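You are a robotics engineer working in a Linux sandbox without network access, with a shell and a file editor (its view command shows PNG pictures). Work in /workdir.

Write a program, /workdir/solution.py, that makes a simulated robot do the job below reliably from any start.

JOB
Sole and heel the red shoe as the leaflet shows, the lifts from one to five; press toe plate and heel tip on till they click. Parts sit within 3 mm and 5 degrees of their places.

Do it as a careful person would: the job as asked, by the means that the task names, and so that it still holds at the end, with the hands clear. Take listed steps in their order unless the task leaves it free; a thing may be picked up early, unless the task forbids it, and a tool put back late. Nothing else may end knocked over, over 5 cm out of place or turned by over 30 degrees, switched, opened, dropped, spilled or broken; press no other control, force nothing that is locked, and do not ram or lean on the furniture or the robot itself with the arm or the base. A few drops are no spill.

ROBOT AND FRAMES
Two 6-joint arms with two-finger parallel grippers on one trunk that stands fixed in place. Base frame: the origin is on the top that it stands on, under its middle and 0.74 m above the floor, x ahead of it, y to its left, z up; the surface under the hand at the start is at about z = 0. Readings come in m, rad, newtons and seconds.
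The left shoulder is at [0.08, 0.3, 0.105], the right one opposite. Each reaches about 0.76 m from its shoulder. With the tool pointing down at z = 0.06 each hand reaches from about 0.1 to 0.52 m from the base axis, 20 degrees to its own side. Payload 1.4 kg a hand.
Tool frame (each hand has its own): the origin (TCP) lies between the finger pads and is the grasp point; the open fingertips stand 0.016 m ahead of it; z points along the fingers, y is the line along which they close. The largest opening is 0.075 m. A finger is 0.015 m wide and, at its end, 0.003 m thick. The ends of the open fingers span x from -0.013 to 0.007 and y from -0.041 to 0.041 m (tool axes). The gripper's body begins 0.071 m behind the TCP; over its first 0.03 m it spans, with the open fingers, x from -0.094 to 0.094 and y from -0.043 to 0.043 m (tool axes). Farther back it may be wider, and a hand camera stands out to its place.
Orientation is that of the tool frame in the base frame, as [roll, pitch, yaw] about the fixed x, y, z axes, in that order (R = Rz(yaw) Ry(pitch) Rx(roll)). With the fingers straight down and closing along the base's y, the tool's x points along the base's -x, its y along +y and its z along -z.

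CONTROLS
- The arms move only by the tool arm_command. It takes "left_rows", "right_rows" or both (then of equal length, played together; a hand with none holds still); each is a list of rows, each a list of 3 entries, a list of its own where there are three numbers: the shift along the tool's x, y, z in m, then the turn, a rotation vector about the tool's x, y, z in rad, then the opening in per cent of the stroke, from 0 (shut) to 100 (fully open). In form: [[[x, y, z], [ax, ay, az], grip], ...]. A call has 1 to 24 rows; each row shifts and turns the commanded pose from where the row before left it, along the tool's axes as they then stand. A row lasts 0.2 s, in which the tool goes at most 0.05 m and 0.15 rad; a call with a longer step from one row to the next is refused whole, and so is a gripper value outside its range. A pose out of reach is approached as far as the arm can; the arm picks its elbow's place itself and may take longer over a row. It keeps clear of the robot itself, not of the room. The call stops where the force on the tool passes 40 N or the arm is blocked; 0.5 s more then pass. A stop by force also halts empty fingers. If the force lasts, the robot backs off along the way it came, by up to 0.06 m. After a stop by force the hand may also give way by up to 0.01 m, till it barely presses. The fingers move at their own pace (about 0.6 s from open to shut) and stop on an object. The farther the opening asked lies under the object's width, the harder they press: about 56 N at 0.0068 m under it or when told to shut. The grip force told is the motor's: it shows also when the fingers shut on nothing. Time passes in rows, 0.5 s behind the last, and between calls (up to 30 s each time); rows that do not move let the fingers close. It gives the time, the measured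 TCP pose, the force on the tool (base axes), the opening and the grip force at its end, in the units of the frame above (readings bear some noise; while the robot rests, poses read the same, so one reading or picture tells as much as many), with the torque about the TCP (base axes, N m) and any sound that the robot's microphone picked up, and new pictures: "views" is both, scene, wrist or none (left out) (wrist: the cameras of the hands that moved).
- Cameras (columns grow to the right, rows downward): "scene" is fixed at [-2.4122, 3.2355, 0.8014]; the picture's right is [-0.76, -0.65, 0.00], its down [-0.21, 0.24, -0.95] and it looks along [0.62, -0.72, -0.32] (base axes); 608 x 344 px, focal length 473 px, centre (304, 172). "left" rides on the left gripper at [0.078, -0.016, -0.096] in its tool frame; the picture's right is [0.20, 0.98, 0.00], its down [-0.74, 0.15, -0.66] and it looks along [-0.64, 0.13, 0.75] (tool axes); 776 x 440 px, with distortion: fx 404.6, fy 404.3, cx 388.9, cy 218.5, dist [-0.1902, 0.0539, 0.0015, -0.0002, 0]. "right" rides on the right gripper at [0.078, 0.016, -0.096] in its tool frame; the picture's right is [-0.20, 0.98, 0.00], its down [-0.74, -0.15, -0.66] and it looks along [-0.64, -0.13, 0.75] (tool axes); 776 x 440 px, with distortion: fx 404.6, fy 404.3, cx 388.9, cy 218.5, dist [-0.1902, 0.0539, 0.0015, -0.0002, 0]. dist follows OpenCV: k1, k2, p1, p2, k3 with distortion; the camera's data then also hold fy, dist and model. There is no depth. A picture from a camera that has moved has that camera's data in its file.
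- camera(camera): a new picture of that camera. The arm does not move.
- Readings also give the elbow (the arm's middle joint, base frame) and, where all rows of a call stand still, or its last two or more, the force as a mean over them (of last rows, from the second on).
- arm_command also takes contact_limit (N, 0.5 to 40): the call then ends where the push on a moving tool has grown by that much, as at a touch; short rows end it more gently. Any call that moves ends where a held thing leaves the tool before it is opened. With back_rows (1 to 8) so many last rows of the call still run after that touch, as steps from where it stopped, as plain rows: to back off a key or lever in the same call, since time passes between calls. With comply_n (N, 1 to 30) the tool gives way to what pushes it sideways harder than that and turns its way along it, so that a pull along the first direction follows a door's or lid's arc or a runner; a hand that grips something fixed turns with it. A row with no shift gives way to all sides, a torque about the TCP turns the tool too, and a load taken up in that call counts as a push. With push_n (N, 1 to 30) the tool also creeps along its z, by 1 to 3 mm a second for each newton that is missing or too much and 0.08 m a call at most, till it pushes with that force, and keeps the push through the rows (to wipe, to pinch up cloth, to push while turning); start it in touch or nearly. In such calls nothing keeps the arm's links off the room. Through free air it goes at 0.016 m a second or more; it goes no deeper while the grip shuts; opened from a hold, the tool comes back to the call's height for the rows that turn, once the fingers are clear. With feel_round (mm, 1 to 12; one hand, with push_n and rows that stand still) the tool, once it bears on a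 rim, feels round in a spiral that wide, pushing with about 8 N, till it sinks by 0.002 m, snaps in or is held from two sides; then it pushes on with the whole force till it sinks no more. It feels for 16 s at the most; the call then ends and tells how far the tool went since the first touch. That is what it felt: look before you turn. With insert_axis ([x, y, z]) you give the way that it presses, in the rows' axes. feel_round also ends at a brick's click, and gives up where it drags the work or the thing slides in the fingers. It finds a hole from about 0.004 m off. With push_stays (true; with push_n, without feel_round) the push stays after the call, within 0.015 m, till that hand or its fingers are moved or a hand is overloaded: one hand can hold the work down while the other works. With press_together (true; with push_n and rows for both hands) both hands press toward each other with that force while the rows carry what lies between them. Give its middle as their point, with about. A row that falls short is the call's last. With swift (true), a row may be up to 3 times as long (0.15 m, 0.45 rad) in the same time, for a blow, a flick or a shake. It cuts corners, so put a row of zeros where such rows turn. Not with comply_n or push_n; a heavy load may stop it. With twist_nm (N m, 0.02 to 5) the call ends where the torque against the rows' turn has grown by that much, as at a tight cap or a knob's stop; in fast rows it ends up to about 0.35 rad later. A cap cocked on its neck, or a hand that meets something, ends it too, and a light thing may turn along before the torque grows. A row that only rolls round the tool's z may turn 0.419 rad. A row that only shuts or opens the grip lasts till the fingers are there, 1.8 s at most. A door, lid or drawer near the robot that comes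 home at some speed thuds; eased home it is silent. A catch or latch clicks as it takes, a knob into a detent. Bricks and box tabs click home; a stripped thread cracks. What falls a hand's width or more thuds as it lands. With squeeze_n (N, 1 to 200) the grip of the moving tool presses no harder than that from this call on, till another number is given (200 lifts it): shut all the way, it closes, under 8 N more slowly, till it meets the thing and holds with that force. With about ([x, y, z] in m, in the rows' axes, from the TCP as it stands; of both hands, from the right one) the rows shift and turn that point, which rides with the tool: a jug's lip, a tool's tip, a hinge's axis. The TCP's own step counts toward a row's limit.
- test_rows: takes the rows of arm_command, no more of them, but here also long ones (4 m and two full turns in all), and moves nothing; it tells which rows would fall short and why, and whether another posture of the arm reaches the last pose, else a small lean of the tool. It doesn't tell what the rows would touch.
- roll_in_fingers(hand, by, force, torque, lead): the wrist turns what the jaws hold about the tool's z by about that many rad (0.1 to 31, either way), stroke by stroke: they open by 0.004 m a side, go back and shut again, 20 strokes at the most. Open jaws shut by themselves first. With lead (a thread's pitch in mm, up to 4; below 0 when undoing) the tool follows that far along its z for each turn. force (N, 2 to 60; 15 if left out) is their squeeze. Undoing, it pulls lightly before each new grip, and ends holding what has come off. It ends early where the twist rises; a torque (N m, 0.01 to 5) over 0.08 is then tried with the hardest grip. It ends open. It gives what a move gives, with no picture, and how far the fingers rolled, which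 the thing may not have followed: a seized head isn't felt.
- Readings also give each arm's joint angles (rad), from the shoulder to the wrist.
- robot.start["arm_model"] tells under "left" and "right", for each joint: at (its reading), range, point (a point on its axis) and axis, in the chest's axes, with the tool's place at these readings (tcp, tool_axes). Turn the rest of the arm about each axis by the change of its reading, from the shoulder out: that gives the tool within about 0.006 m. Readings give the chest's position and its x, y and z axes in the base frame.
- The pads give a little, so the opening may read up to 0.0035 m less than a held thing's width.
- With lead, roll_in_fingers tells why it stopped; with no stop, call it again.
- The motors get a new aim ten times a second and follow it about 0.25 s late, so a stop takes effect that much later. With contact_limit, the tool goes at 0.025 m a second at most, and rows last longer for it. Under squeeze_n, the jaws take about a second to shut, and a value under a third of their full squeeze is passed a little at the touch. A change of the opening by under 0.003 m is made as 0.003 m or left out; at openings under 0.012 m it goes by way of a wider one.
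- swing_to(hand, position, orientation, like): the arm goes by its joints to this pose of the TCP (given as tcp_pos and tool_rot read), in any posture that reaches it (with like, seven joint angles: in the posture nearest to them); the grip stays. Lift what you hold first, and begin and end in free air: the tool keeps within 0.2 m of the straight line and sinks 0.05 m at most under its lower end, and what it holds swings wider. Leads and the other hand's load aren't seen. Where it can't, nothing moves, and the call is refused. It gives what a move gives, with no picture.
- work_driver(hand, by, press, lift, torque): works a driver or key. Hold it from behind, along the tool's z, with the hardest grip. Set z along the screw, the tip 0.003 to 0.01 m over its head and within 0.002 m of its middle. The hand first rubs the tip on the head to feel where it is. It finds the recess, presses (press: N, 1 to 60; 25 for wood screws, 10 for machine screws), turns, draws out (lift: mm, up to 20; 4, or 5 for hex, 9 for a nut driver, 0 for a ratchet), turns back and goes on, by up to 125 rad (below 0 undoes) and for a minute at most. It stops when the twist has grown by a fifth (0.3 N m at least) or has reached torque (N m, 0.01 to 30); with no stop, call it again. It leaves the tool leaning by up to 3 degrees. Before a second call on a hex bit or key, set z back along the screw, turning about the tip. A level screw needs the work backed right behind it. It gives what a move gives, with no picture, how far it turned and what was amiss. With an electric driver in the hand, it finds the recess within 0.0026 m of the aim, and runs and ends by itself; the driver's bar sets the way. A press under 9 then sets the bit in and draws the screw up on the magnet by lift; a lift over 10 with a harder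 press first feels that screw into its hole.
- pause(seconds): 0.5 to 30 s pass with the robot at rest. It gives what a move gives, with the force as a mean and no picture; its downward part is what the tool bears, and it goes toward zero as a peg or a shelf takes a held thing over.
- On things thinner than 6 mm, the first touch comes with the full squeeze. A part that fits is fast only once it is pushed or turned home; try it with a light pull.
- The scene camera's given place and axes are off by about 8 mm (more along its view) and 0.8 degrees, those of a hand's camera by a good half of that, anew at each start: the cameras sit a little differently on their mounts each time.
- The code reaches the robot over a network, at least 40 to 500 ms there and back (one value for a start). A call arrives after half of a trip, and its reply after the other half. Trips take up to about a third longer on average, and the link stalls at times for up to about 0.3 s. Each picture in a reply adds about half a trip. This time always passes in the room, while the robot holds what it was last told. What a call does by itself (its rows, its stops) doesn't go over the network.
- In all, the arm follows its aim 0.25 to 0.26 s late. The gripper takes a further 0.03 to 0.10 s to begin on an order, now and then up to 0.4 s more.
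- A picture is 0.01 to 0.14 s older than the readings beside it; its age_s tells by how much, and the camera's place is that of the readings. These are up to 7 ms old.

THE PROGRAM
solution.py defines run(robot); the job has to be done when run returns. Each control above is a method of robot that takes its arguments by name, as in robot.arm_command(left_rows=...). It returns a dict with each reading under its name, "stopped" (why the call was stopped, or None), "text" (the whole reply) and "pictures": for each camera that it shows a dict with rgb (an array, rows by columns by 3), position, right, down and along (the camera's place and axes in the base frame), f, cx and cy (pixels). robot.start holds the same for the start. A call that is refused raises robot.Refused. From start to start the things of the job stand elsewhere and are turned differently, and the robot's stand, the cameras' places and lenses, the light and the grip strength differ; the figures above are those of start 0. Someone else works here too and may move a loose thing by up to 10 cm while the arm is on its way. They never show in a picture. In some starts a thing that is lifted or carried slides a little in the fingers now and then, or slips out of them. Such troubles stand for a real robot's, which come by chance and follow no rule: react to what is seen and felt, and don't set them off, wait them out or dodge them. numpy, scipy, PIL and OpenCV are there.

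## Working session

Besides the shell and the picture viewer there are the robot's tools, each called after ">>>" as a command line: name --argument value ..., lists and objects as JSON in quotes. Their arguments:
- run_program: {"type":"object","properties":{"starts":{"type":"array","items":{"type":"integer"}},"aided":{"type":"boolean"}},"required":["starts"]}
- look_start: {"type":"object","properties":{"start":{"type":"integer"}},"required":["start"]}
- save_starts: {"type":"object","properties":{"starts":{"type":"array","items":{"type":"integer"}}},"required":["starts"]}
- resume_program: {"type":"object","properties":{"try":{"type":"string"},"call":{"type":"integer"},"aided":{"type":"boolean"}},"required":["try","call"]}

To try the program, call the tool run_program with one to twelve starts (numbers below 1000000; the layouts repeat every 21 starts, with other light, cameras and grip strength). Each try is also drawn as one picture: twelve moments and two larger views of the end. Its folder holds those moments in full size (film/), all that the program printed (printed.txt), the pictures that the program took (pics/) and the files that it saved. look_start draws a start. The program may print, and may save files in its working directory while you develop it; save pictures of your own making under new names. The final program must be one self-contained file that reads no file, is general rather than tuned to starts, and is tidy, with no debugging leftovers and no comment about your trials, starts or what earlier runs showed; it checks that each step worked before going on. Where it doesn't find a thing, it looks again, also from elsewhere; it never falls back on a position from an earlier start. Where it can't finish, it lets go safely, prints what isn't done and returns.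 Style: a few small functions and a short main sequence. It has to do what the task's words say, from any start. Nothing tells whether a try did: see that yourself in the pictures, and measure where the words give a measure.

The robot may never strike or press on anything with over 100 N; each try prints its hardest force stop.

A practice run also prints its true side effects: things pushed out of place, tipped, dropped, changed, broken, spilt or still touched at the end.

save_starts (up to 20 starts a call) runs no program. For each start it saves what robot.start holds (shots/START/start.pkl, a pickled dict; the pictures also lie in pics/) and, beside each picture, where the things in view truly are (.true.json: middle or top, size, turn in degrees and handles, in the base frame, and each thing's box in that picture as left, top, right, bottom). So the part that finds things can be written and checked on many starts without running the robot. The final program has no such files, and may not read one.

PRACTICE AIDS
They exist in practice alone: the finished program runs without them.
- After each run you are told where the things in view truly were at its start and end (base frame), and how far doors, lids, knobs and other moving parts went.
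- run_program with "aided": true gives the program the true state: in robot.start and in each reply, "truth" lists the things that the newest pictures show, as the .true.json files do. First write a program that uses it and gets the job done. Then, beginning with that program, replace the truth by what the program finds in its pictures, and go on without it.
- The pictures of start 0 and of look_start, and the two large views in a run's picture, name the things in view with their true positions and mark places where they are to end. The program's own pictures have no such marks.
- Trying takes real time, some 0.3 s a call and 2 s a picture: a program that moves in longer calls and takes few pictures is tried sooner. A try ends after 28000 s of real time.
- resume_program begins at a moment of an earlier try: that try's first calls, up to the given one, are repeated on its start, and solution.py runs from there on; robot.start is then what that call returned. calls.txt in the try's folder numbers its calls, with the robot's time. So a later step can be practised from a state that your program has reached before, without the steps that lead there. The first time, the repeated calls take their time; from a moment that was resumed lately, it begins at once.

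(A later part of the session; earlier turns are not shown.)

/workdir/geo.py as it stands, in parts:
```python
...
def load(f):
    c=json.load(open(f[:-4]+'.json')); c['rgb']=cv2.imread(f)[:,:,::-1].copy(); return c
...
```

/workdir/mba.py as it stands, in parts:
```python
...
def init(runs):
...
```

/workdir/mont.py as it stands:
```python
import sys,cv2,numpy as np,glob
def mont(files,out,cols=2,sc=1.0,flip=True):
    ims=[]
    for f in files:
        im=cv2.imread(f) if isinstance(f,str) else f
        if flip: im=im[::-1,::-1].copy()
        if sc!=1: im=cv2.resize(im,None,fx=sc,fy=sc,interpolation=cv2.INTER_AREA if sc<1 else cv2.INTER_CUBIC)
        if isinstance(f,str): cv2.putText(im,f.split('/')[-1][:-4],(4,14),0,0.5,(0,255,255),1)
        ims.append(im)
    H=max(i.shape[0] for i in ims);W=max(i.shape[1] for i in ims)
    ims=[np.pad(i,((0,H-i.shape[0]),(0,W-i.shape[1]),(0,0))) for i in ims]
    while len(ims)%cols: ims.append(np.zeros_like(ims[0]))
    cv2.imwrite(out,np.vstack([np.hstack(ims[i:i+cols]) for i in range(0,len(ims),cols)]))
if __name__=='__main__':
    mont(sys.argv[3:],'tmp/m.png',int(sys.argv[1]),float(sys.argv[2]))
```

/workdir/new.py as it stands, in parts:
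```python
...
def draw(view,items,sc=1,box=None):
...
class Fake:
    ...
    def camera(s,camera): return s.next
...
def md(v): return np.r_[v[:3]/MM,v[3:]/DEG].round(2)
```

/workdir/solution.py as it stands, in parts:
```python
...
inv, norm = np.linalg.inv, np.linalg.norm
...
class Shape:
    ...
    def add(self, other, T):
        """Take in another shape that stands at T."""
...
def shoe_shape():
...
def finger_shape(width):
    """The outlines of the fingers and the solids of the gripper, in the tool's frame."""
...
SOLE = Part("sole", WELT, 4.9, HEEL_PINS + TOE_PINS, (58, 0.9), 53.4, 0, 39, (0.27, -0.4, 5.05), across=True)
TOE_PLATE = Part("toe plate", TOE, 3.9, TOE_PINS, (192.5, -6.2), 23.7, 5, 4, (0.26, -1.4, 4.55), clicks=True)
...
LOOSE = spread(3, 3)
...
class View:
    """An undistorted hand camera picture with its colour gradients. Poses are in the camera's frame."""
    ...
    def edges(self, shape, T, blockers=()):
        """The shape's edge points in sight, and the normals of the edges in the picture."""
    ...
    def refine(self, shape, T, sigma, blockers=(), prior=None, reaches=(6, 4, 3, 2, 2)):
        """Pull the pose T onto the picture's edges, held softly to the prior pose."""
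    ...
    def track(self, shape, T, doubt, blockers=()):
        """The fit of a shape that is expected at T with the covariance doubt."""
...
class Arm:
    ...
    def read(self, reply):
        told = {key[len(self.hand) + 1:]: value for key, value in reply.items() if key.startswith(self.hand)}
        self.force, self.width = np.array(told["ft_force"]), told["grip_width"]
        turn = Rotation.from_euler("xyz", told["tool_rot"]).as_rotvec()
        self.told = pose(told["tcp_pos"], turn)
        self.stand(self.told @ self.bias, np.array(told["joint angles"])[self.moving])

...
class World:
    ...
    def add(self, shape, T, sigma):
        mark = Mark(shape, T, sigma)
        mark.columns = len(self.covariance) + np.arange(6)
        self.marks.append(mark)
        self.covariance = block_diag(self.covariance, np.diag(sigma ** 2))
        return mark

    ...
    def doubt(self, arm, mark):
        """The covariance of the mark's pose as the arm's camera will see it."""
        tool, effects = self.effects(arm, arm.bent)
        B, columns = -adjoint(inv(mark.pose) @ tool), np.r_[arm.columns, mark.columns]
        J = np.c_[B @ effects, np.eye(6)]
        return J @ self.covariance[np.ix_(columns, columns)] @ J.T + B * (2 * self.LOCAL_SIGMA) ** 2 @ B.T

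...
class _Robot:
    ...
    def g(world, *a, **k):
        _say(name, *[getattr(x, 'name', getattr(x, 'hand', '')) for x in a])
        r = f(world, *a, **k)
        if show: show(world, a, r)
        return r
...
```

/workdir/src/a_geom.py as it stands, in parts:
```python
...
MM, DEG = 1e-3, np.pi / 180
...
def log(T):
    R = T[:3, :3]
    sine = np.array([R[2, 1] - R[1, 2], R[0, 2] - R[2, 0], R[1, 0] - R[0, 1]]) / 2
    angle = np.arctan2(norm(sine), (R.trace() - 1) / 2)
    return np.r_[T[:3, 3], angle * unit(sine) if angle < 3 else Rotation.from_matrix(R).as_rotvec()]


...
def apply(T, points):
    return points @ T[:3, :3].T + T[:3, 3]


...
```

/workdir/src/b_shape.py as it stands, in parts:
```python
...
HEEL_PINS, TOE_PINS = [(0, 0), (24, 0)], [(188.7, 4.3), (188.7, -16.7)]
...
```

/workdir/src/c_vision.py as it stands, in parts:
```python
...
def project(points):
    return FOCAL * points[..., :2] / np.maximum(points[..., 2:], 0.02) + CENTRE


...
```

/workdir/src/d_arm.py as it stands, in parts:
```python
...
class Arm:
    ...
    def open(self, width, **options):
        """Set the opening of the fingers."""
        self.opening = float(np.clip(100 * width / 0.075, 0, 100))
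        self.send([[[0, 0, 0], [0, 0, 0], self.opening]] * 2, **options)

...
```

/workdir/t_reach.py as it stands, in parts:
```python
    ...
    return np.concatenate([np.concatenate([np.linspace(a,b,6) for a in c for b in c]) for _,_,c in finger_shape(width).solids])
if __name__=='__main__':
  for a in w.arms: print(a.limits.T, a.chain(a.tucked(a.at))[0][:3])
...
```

View /workdir/tmp/m1.png

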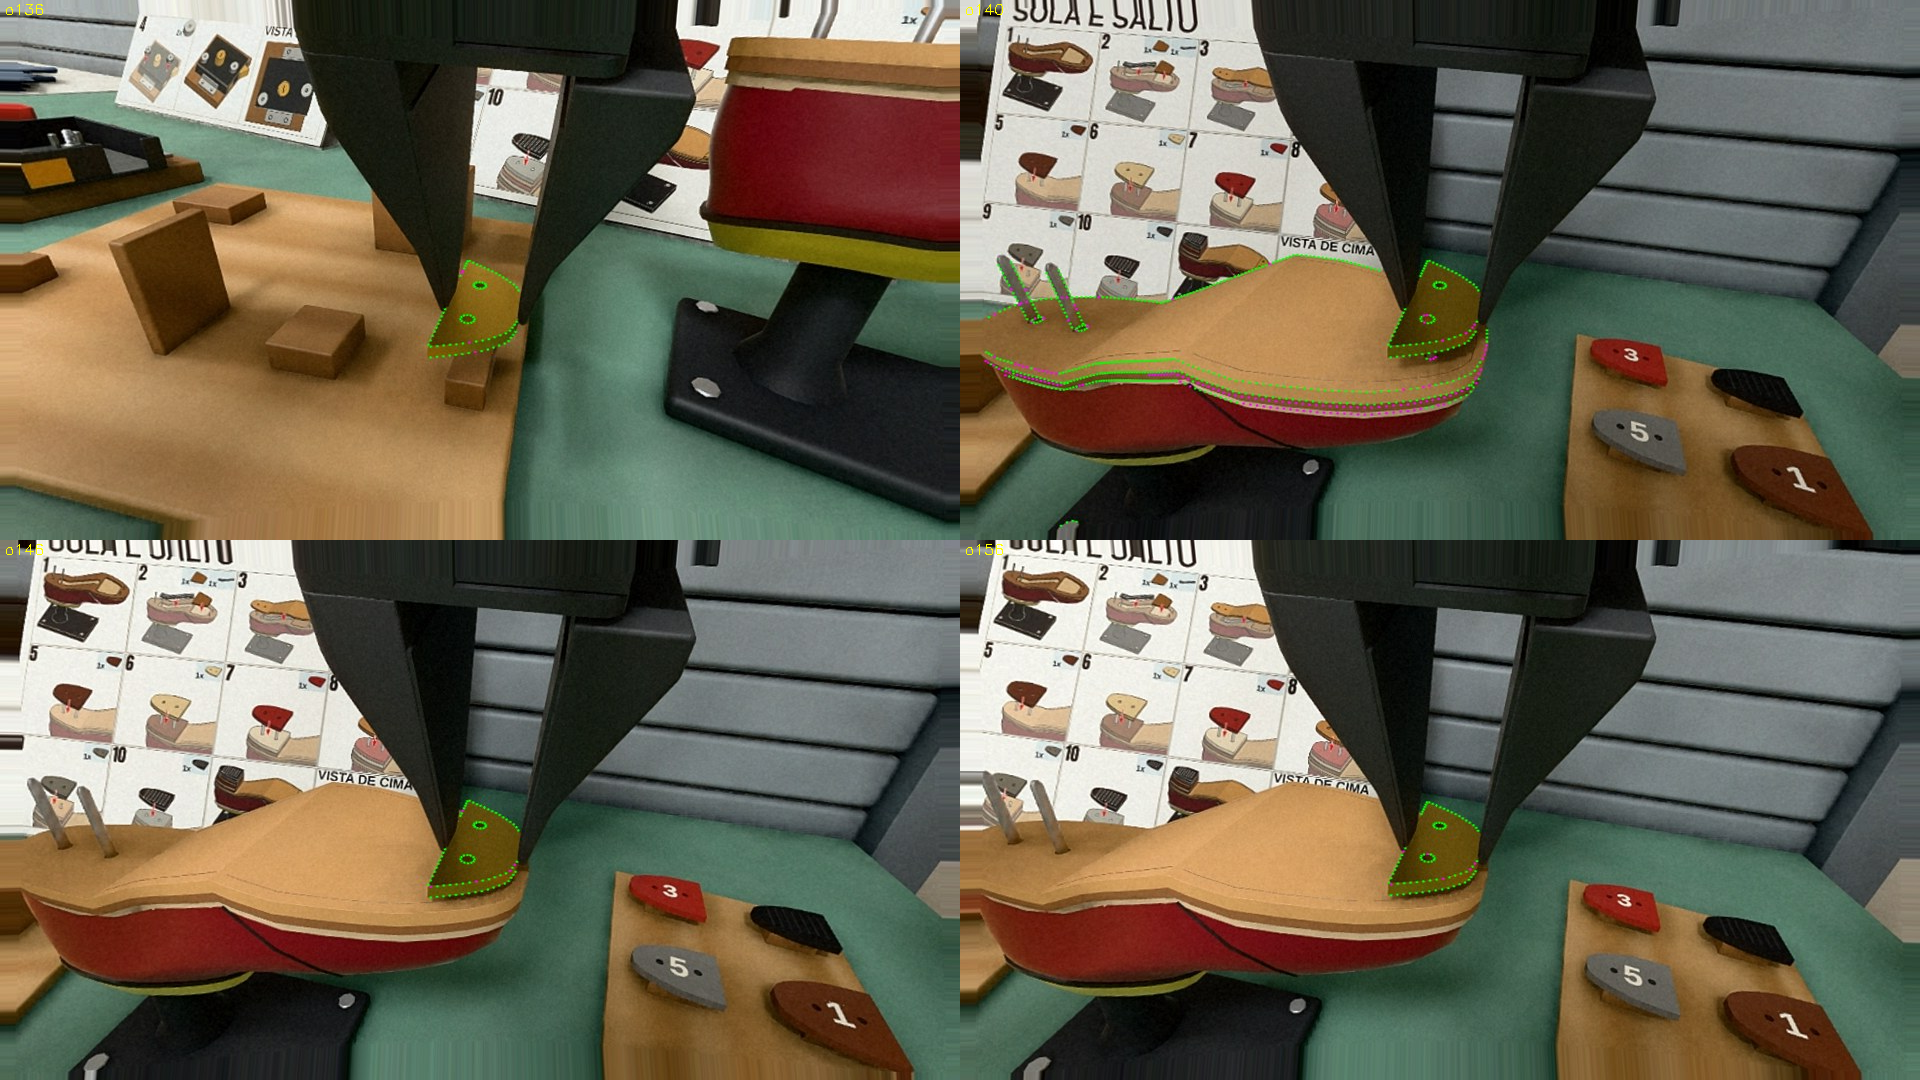

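View /workdir/tmp/m.png

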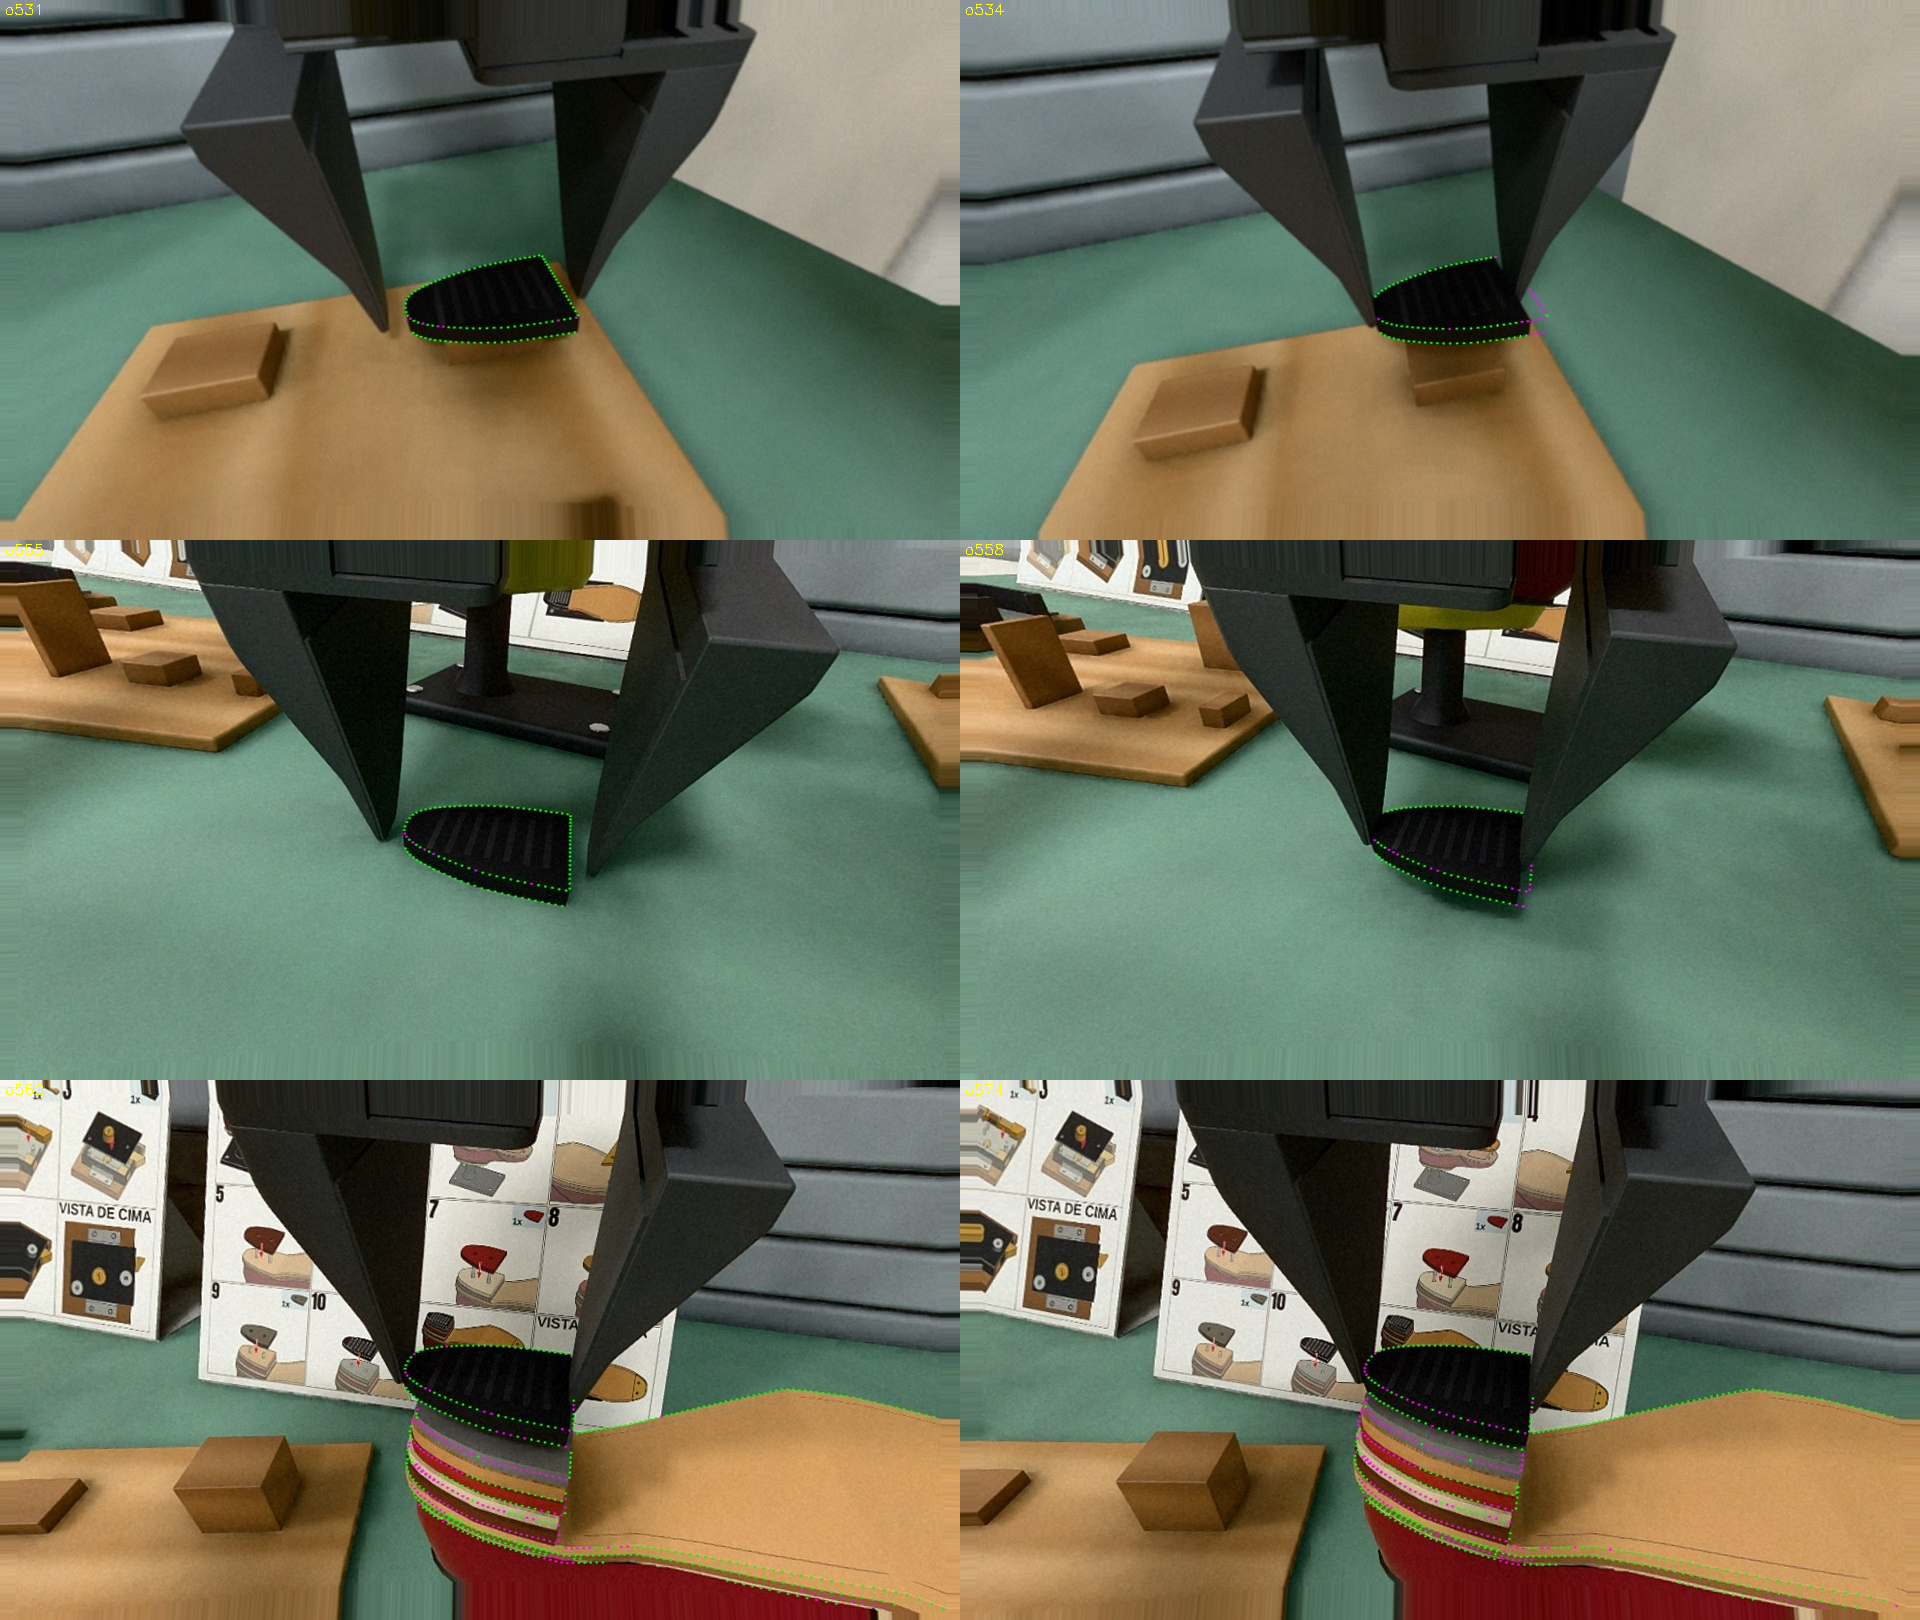

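```bash
cd /workdir; R=runs/011_start0; ls $R/pics | head -5; python - <<'E'
import cv2,numpy as np,glob
from mont import mont
R='runs/011_start0/'
def crop(n,box,sc=4):
    f=glob.glob(R+f'pics/{n:03d}_*.png')[0];im=cv2.imread(f)[::-1,::-1]
    x0,y0,x1,y1=box;return cv2.resize(im[y0:y1,x0:x1],None,fx=sc,fy=sc,interpolation=cv2.INTER_CUBIC)
mont([crop(138,(290,190,490,390)),crop(142,(290,190,490,390)),crop(161,(290,220,490,420)),crop(518,(280,220,500,420)),crop(560,(280,200,500,400)),crop(585,(280,220,500,420))],'tmp/m.png',3,.75,False)
E
```

```text
000_left.json
000_left.png
000_right.json
000_right.png
000_scene.jsonTraceback (most recent call last):
  File "<stdin>", line 7, in <module>
  File "<stdin>", line 5, in crop
IndexError: list index out of range
```

View /workdir/tmp/m.png

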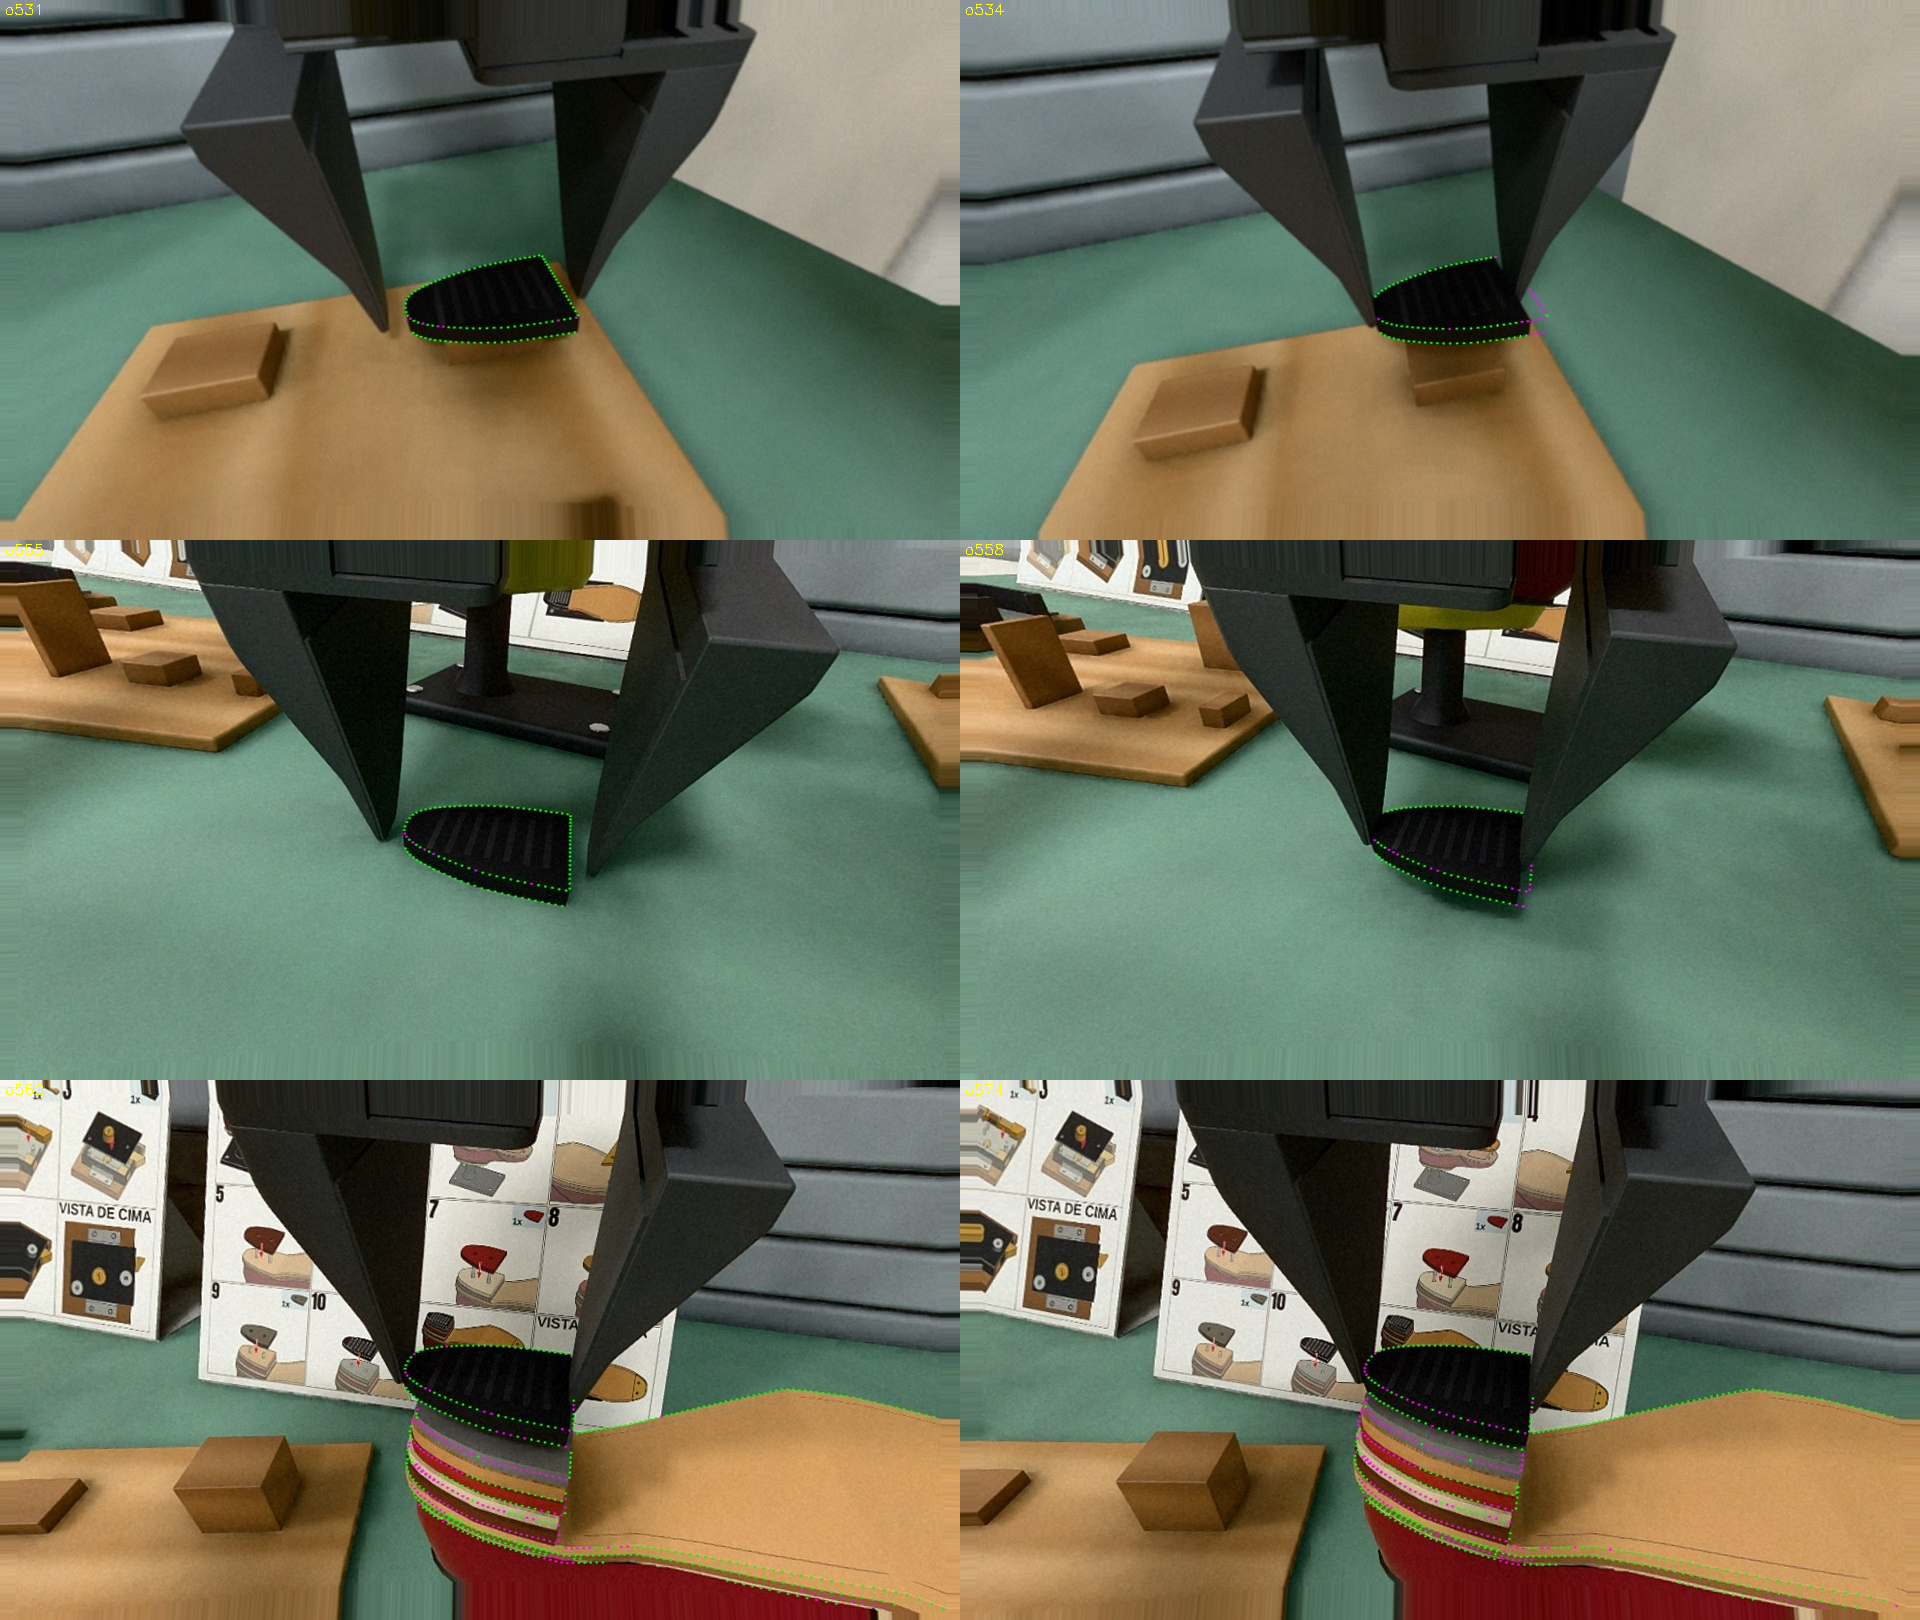

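```bash
cd /workdir; R=runs/011_start0; ls $R/pics/*.png | wc -l; ls $R/pics/*.png | sed 's/.*\///' | tr '\n' ' '; du -sh $R runs; df -h /workdir | tail -1
```

```text
238
000_left.png 000_right.png 000_scene.png 002_left.png 005_right.png 007_left.png 010_left.png 012_left.png 015_left.png 018_left.png 020_left.png 024_left.png 028_right.png 031_right.png 034_right.png 038_left.png 041_left.png 045_left.png 047_left.png 051_left.png 053_left.png 057_left.png 060_left.png 062_left.png 064_left.png 067_left.png 069_left.png 072_left.png 074_left.png 079_left.png 082_left.png 085_left.png 088_left.png 091_left.png 093_left.png 096_left.png 099_left.png 102_left.png 104_left.png 106_left.png 108_left.png 113_left.png 116_left.png 119_left.png 122_left.png 125_left.png 127_left.png 131_left.png 133_left.png 135_left.png 137_left.png 140_left.png 142_left.png 144_left.png 149_left.png 151_left.png 155_left.png 157_left.png 160_left.png 162_left.png 166_left.png 168_left.png 170_left.png 173_left.png 175_left.png 177_left.png 179_left.png 181_left.png 183_left.png 186_left.png 188_left.png 193_left.png 197_right.png 199_right.png 201_right.png 204_right.png 207_right.png 210_right.png 212_right.png 214_right.png 216_right.png 220_right.png 223_right.png 229_right.png 232_left.png 236_left.png 239_right.png 241_right.png 243_right.png 246_right.png 248_right.png 250_right.png 252_right.png 255_right.png 257_right.png 259_right.png 261_right.png 265_right.png 268_left.png 270_left.png 272_left.png 274_left.png 277_left.png 279_left.png 281_left.png 283_left.png 286_left.png 288_left.png 292_left.png 294_left.png 297_left.png 299_left.png 301_left.png 303_left.png 305_left.png 307_left.png 310_left.png 312_left.png 314_left.png 318_left.png 321_right.png 325_right.png 327_right.png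 330_right.png 332_right.png 334_right.png 336_right.png 340_right.png 342_right.png 348_right.png 351_left.png 354_left.png 356_left.png 360_left.png 362_left.png 365_left.png 367_left.png 369_left.png 371_left.png 373_left.png 375_left.png 377_left.png 382_left.png 385_right.png 389_right.png 391_right.png 394_right.png 396_right.png 399_right.png 401_right.png 405_right.png 408_right.png 413_right.png 417_left.png 420_left.png 422_left.png 425_left.png 427_left.png 430_left.png 432_left.png 434_left.png 436_left.png 439_left.png 441_left.png 443_left.png 447_left.png 450_right.png 453_right.png 455_right.png 458_right.png 460_right.png 464_right.png 467_right.png 472_right.png 475_left.png 478_left.png 480_left.png 484_left.png 486_left.png 489_left.png 491_left.png 493_left.png 495_left.png 497_left.png 499_left.png 501_left.png 503_left.png 507_left.png 511_right.png 515_right.png 517_right.png 520_right.png 522_right.png 525_right.png 528_right.png 533_right.png 537_left.png 540_left.png 542_left.png 545_left.png 547_left.png 550_left.png 552_left.png 554_left.png 556_left.png 558_left.png 560_left.png 562_left.png 564_left.png 567_left.png 569_left.png 573_left.png 576_right.png 579_right.png 581_right.png 584_right.png 586_right.png 589_right.png 592_right.png 598_right.png 601_left.png 604_left.png 606_left.png 609_left.png 611_left.png 614_left.png 616_left.png 618_left.png 620_left.png 622_left.png 624_left.png 627_left.png 629_left.png 631_left.png 633_left.png 635_left.png 637_left.png 642_left.png 149M	runs/011_start0
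882M	runs
/dev/vda        252G  3.0G   79G   4% /
```

```bash
cd /workdir; cat >> new.py <<'E'
class Run:
    def __init__(s,name):
        s.dir=glob.glob(f'/workdir/runs/{name}*')[0];s.log=pickle.load(open(s.dir+'/log.pkl','rb'))
        fs=sorted(glob.glob(s.dir+'/pics/*.png'),key=lambda f:int(f.split('/')[-1].split('_')[0]))
        cams=[i for i,l in enumerate(s.log) if l[0]=='camera'];s.files=dict(zip(cams,fs[len(fs)-len(cams):]))
    def pic(s,n):
        p=dict(next(iter(s.log[n][2]['pictures'].values())));p['rgb']=cv2.imread(s.files[n])[:,:,::-1].copy();return p
    def crop(s,n,box,sc=4):
        im=cv2.imread(s.files[n])[::-1,::-1];x0,y0,x1,y1=box
        im=cv2.resize(im[y0:y1,x0:x1],None,fx=sc,fy=sc,interpolation=cv2.INTER_CUBIC);cv2.putText(im,str(n),(4,20),0,.7,(0,255,255),2);return im
E
python - <<'E'
from new import *
r=Run('011');c=r.crop
mont([c(138,(290,190,490,390)),c(142,(290,190,490,390)),c(161,(290,220,490,420)),c(518,(280,220,500,420)),c(560,(280,200,500,400)),c(585,(280,220,500,420))],'tmp/m.png',3,.75,False)
E
```

```text
(no output)
```

View /workdir/tmp/m.png

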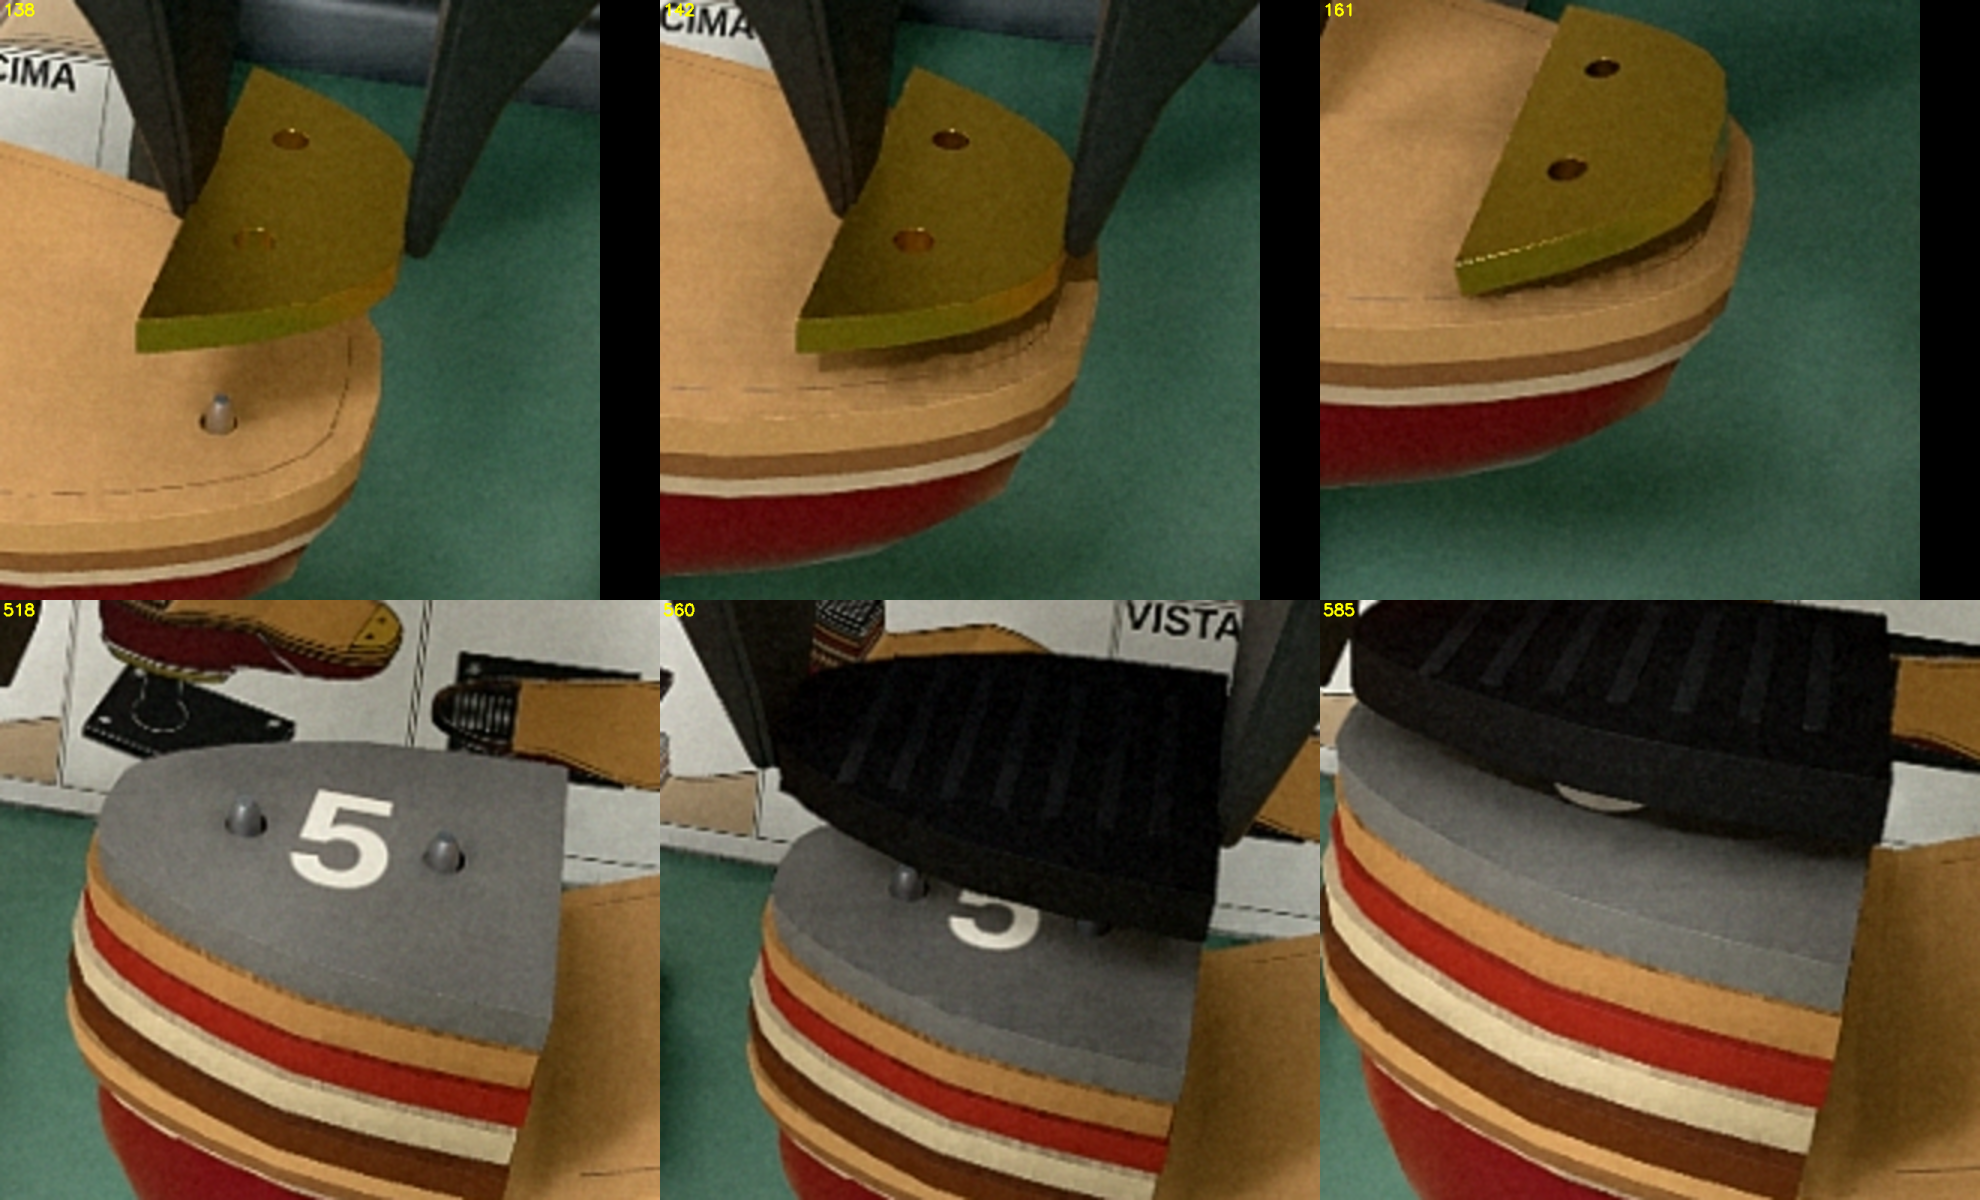

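```bash
cd /workdir; cat > replay.py <<'E'
"""replay a logged run through its own solution.py up to call n; gives the module's globals and the world"""
from new import Run,pickle,glob,np
import io,contextlib
class Stop(BaseException): pass
def replay(name,n,quiet=True,hook=None):
    r=Run(name);G={'__name__':'sol'};exec(compile(open(r.dir+'/solution.py').read(),'sol','exec'),G);G['_D'].save=False
    W=[];init=G['World'].__init__
    def i2(s,*a): init(s,*a);W.append(s)
    G['World'].__init__=i2
    class Rb:
        start=r.log[0][2];Refused=KeyError;k=0
        def __getattr__(s,name):
            def f(**kw):
                s.k+=1
                if s.k>n: raise Stop
                nm,_,rep=r.log[s.k];assert nm==name,(s.k,nm,name);rep=dict(rep)
                if nm=='camera': rep['pictures']={kw['camera']:r.pic(s.k)}
                return rep
            return f
    if hook: hook(G)
    try:
        with contextlib.redirect_stdout(io.StringIO()) if quiet else contextlib.nullcontext(): G['_run'](G['_Robot'](Rb()))
    except Stop: pass
    return G,W[0],r
E
cat > t2.py <<'E'
from new import *
from replay import replay
G,w,r=replay('011',142)
a=w.left;view=View(r.pic(142));view.blockers=[(finger_shape(a.width),inv(a.mount)),(TOE_PLATE.shape,inv(a.mount)@a.grasp)]
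T=inv(a.camera())@w.shoe.pose;print(norm(T[:3,3]),len(view.edges(w.shoe.shape,T)[0]))
f=view.track(w.shoe.shape,T,2*w.doubt(a,w.shoe));print(f.support,f.share,md(log(inv(T)@f.pose)))
S=shoe_shape().add(SOLE.shape,SOLE.seat);g=view.refine(S,T,LOOSE);print(g.support,g.share,md(log(inv(T)@g.pose)))
mont([draw(view,[(w.shoe.shape,f.pose)],3,(380,100,960,330)),draw(view,[(S,g.pose)],3,(380,100,960,330))],'tmp/m.png',1)
E
OMP_NUM_THREADS=1 python t2.py
```

```text
0.266592857619576 597
0.41490245612922194 0.5221932114882507 [ 0.5   0.42 -1.95  3.84  0.33  0.98]
0.6480034074111738 0.5595628415300546 [ 0.73 -0.77  0.68 -0.45  0.02  0.3 ]
```

View /workdir/tmp/m.png

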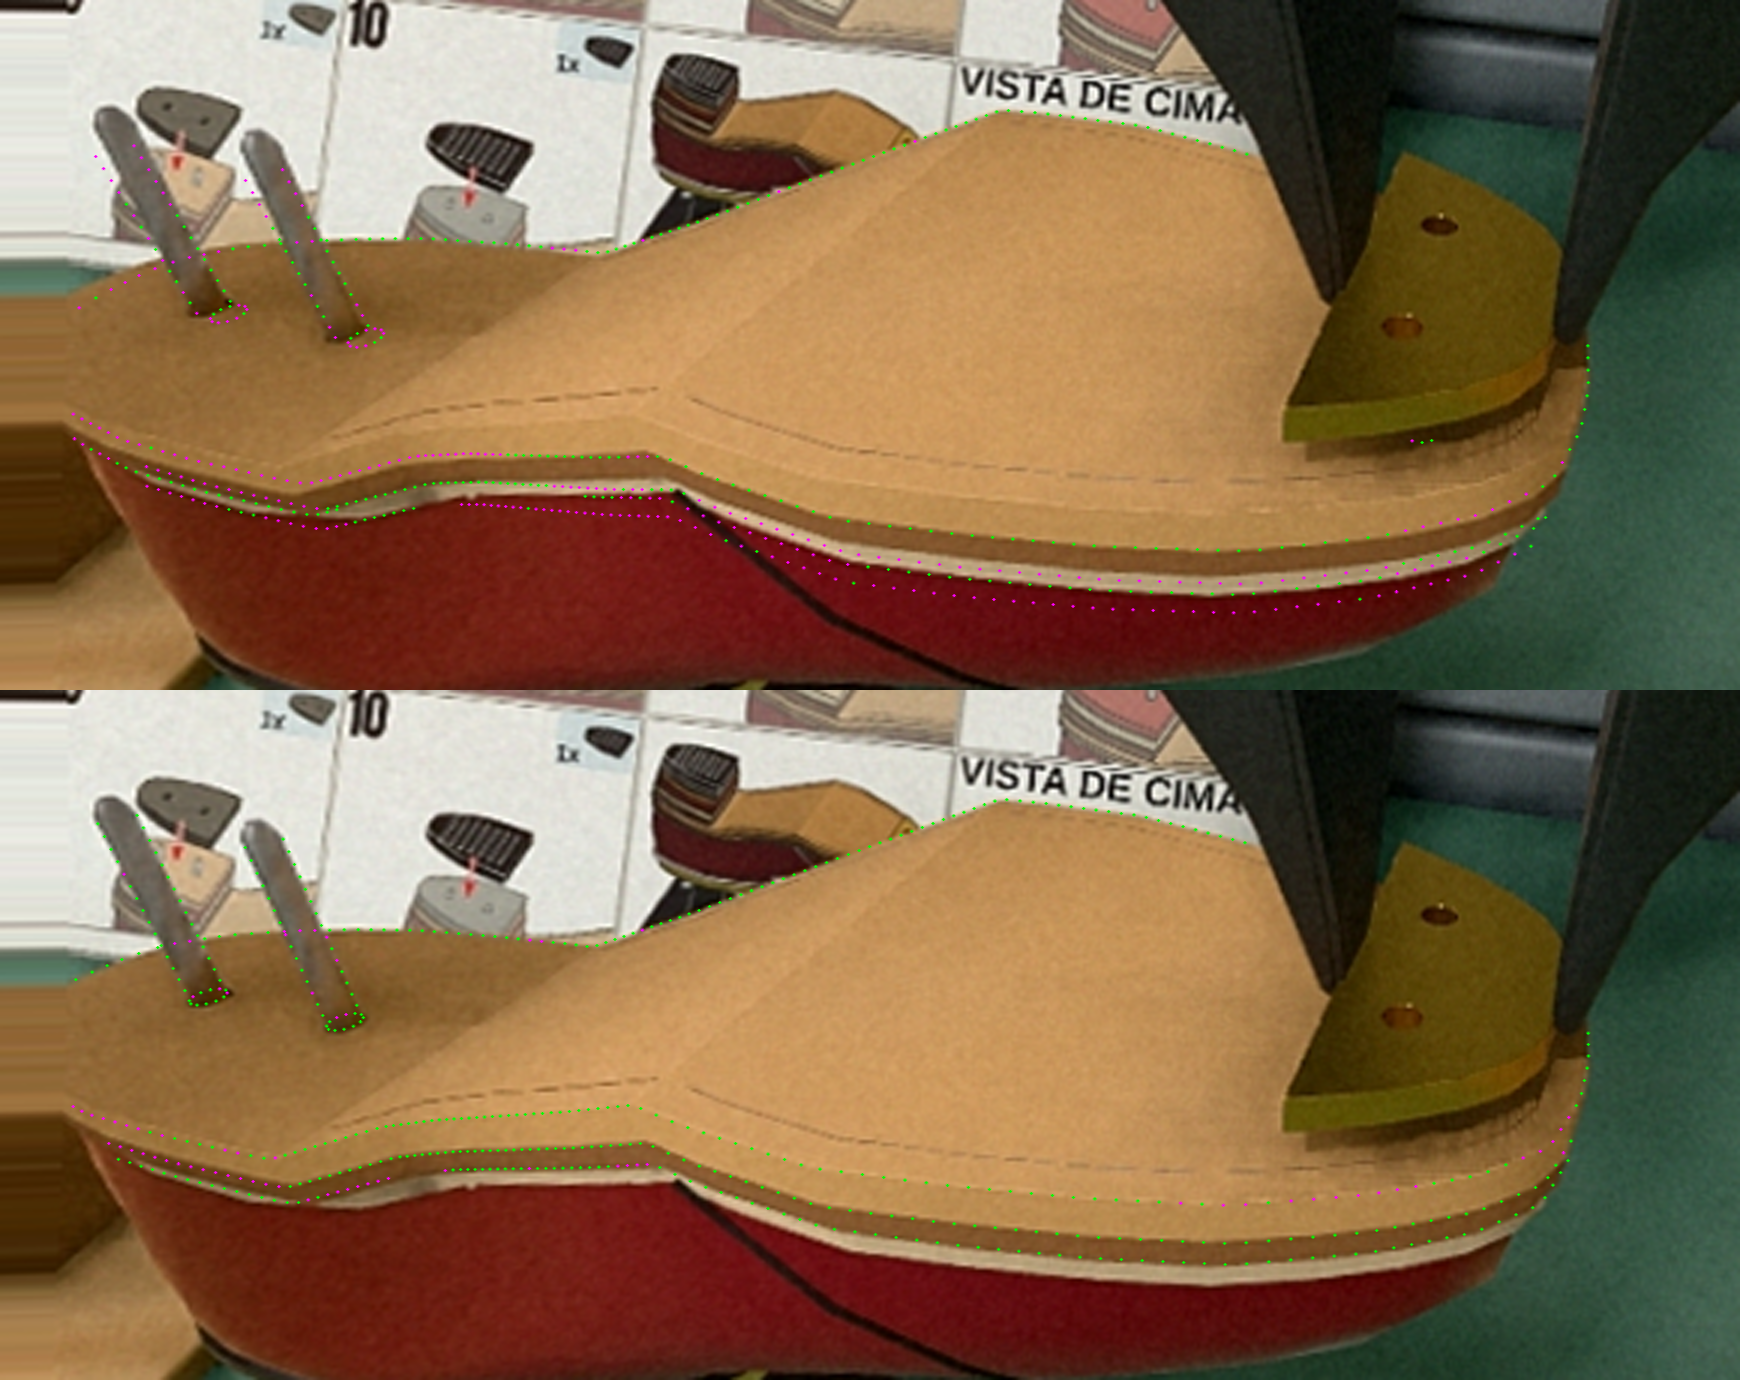

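```bash
cd /workdir; cat > t3.py <<'E'
from new import *
from replay import replay
shots=[]
def hook(G):
    n0=G['World'].note
    def n1(w,arm,fits):
        n0(w,arm,fits)
        if w.shoe in fits: shots.append((G['_D'].n,fits[w.shoe].pose,inv(arm.camera())@w.shoe.pose))
    G['World'].note=n1
G,w,r=replay('011',142,hook=hook)
ims=[]
for n,Tf,Tb in shots:
    v=View(r.pic(n));S=shoe_shape()
    if n>119: S.add(SOLE.shape,SOLE.seat);Tf=v.refine(S,Tb,LOOSE,[(finger_shape(.022),inv(w.left.mount))]).pose
    for x,y in TOE_PINS:
        c=project(apply(Tf,np.array([x,y,38.6])*MM))
        if not(20<c[0]<940 and 20<c[1]<520) or not v.inside[int(c[1]),int(c[0])]: continue
        x0,y0=(c-15).astype(int);sc=8
        im=cv2.resize(v.rgb[y0:y0+30,x0:x0+30,::-1].astype(np.uint8),None,fx=sc,fy=sc,interpolation=cv2.INTER_CUBIC)
        for z,rad in (34.1,2),(39,2),(43.1,.8):
            for a in np.arange(12)*np.pi/6:
                u=project(apply(Tf,np.array([x+rad*np.cos(a),y+rad*np.sin(a),z])*MM))
                cv2.circle(im,tuple(((u-[x0,y0]+.5)*sc).astype(int)),1,(0,255,0),-1)
        im=im[::-1,::-1].copy();cv2.putText(im,f'{n} {y} d{norm(apply(Tf,np.array([x,y,38.6])*MM))*1e3:.0f}',(4,14),0,.5,(255,255,0),1);ims.append(im)
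mont(ims,'tmp/m.png',8,1,False)
E
OMP_NUM_THREADS=1 python t3.py
```

```text
(no output)
```

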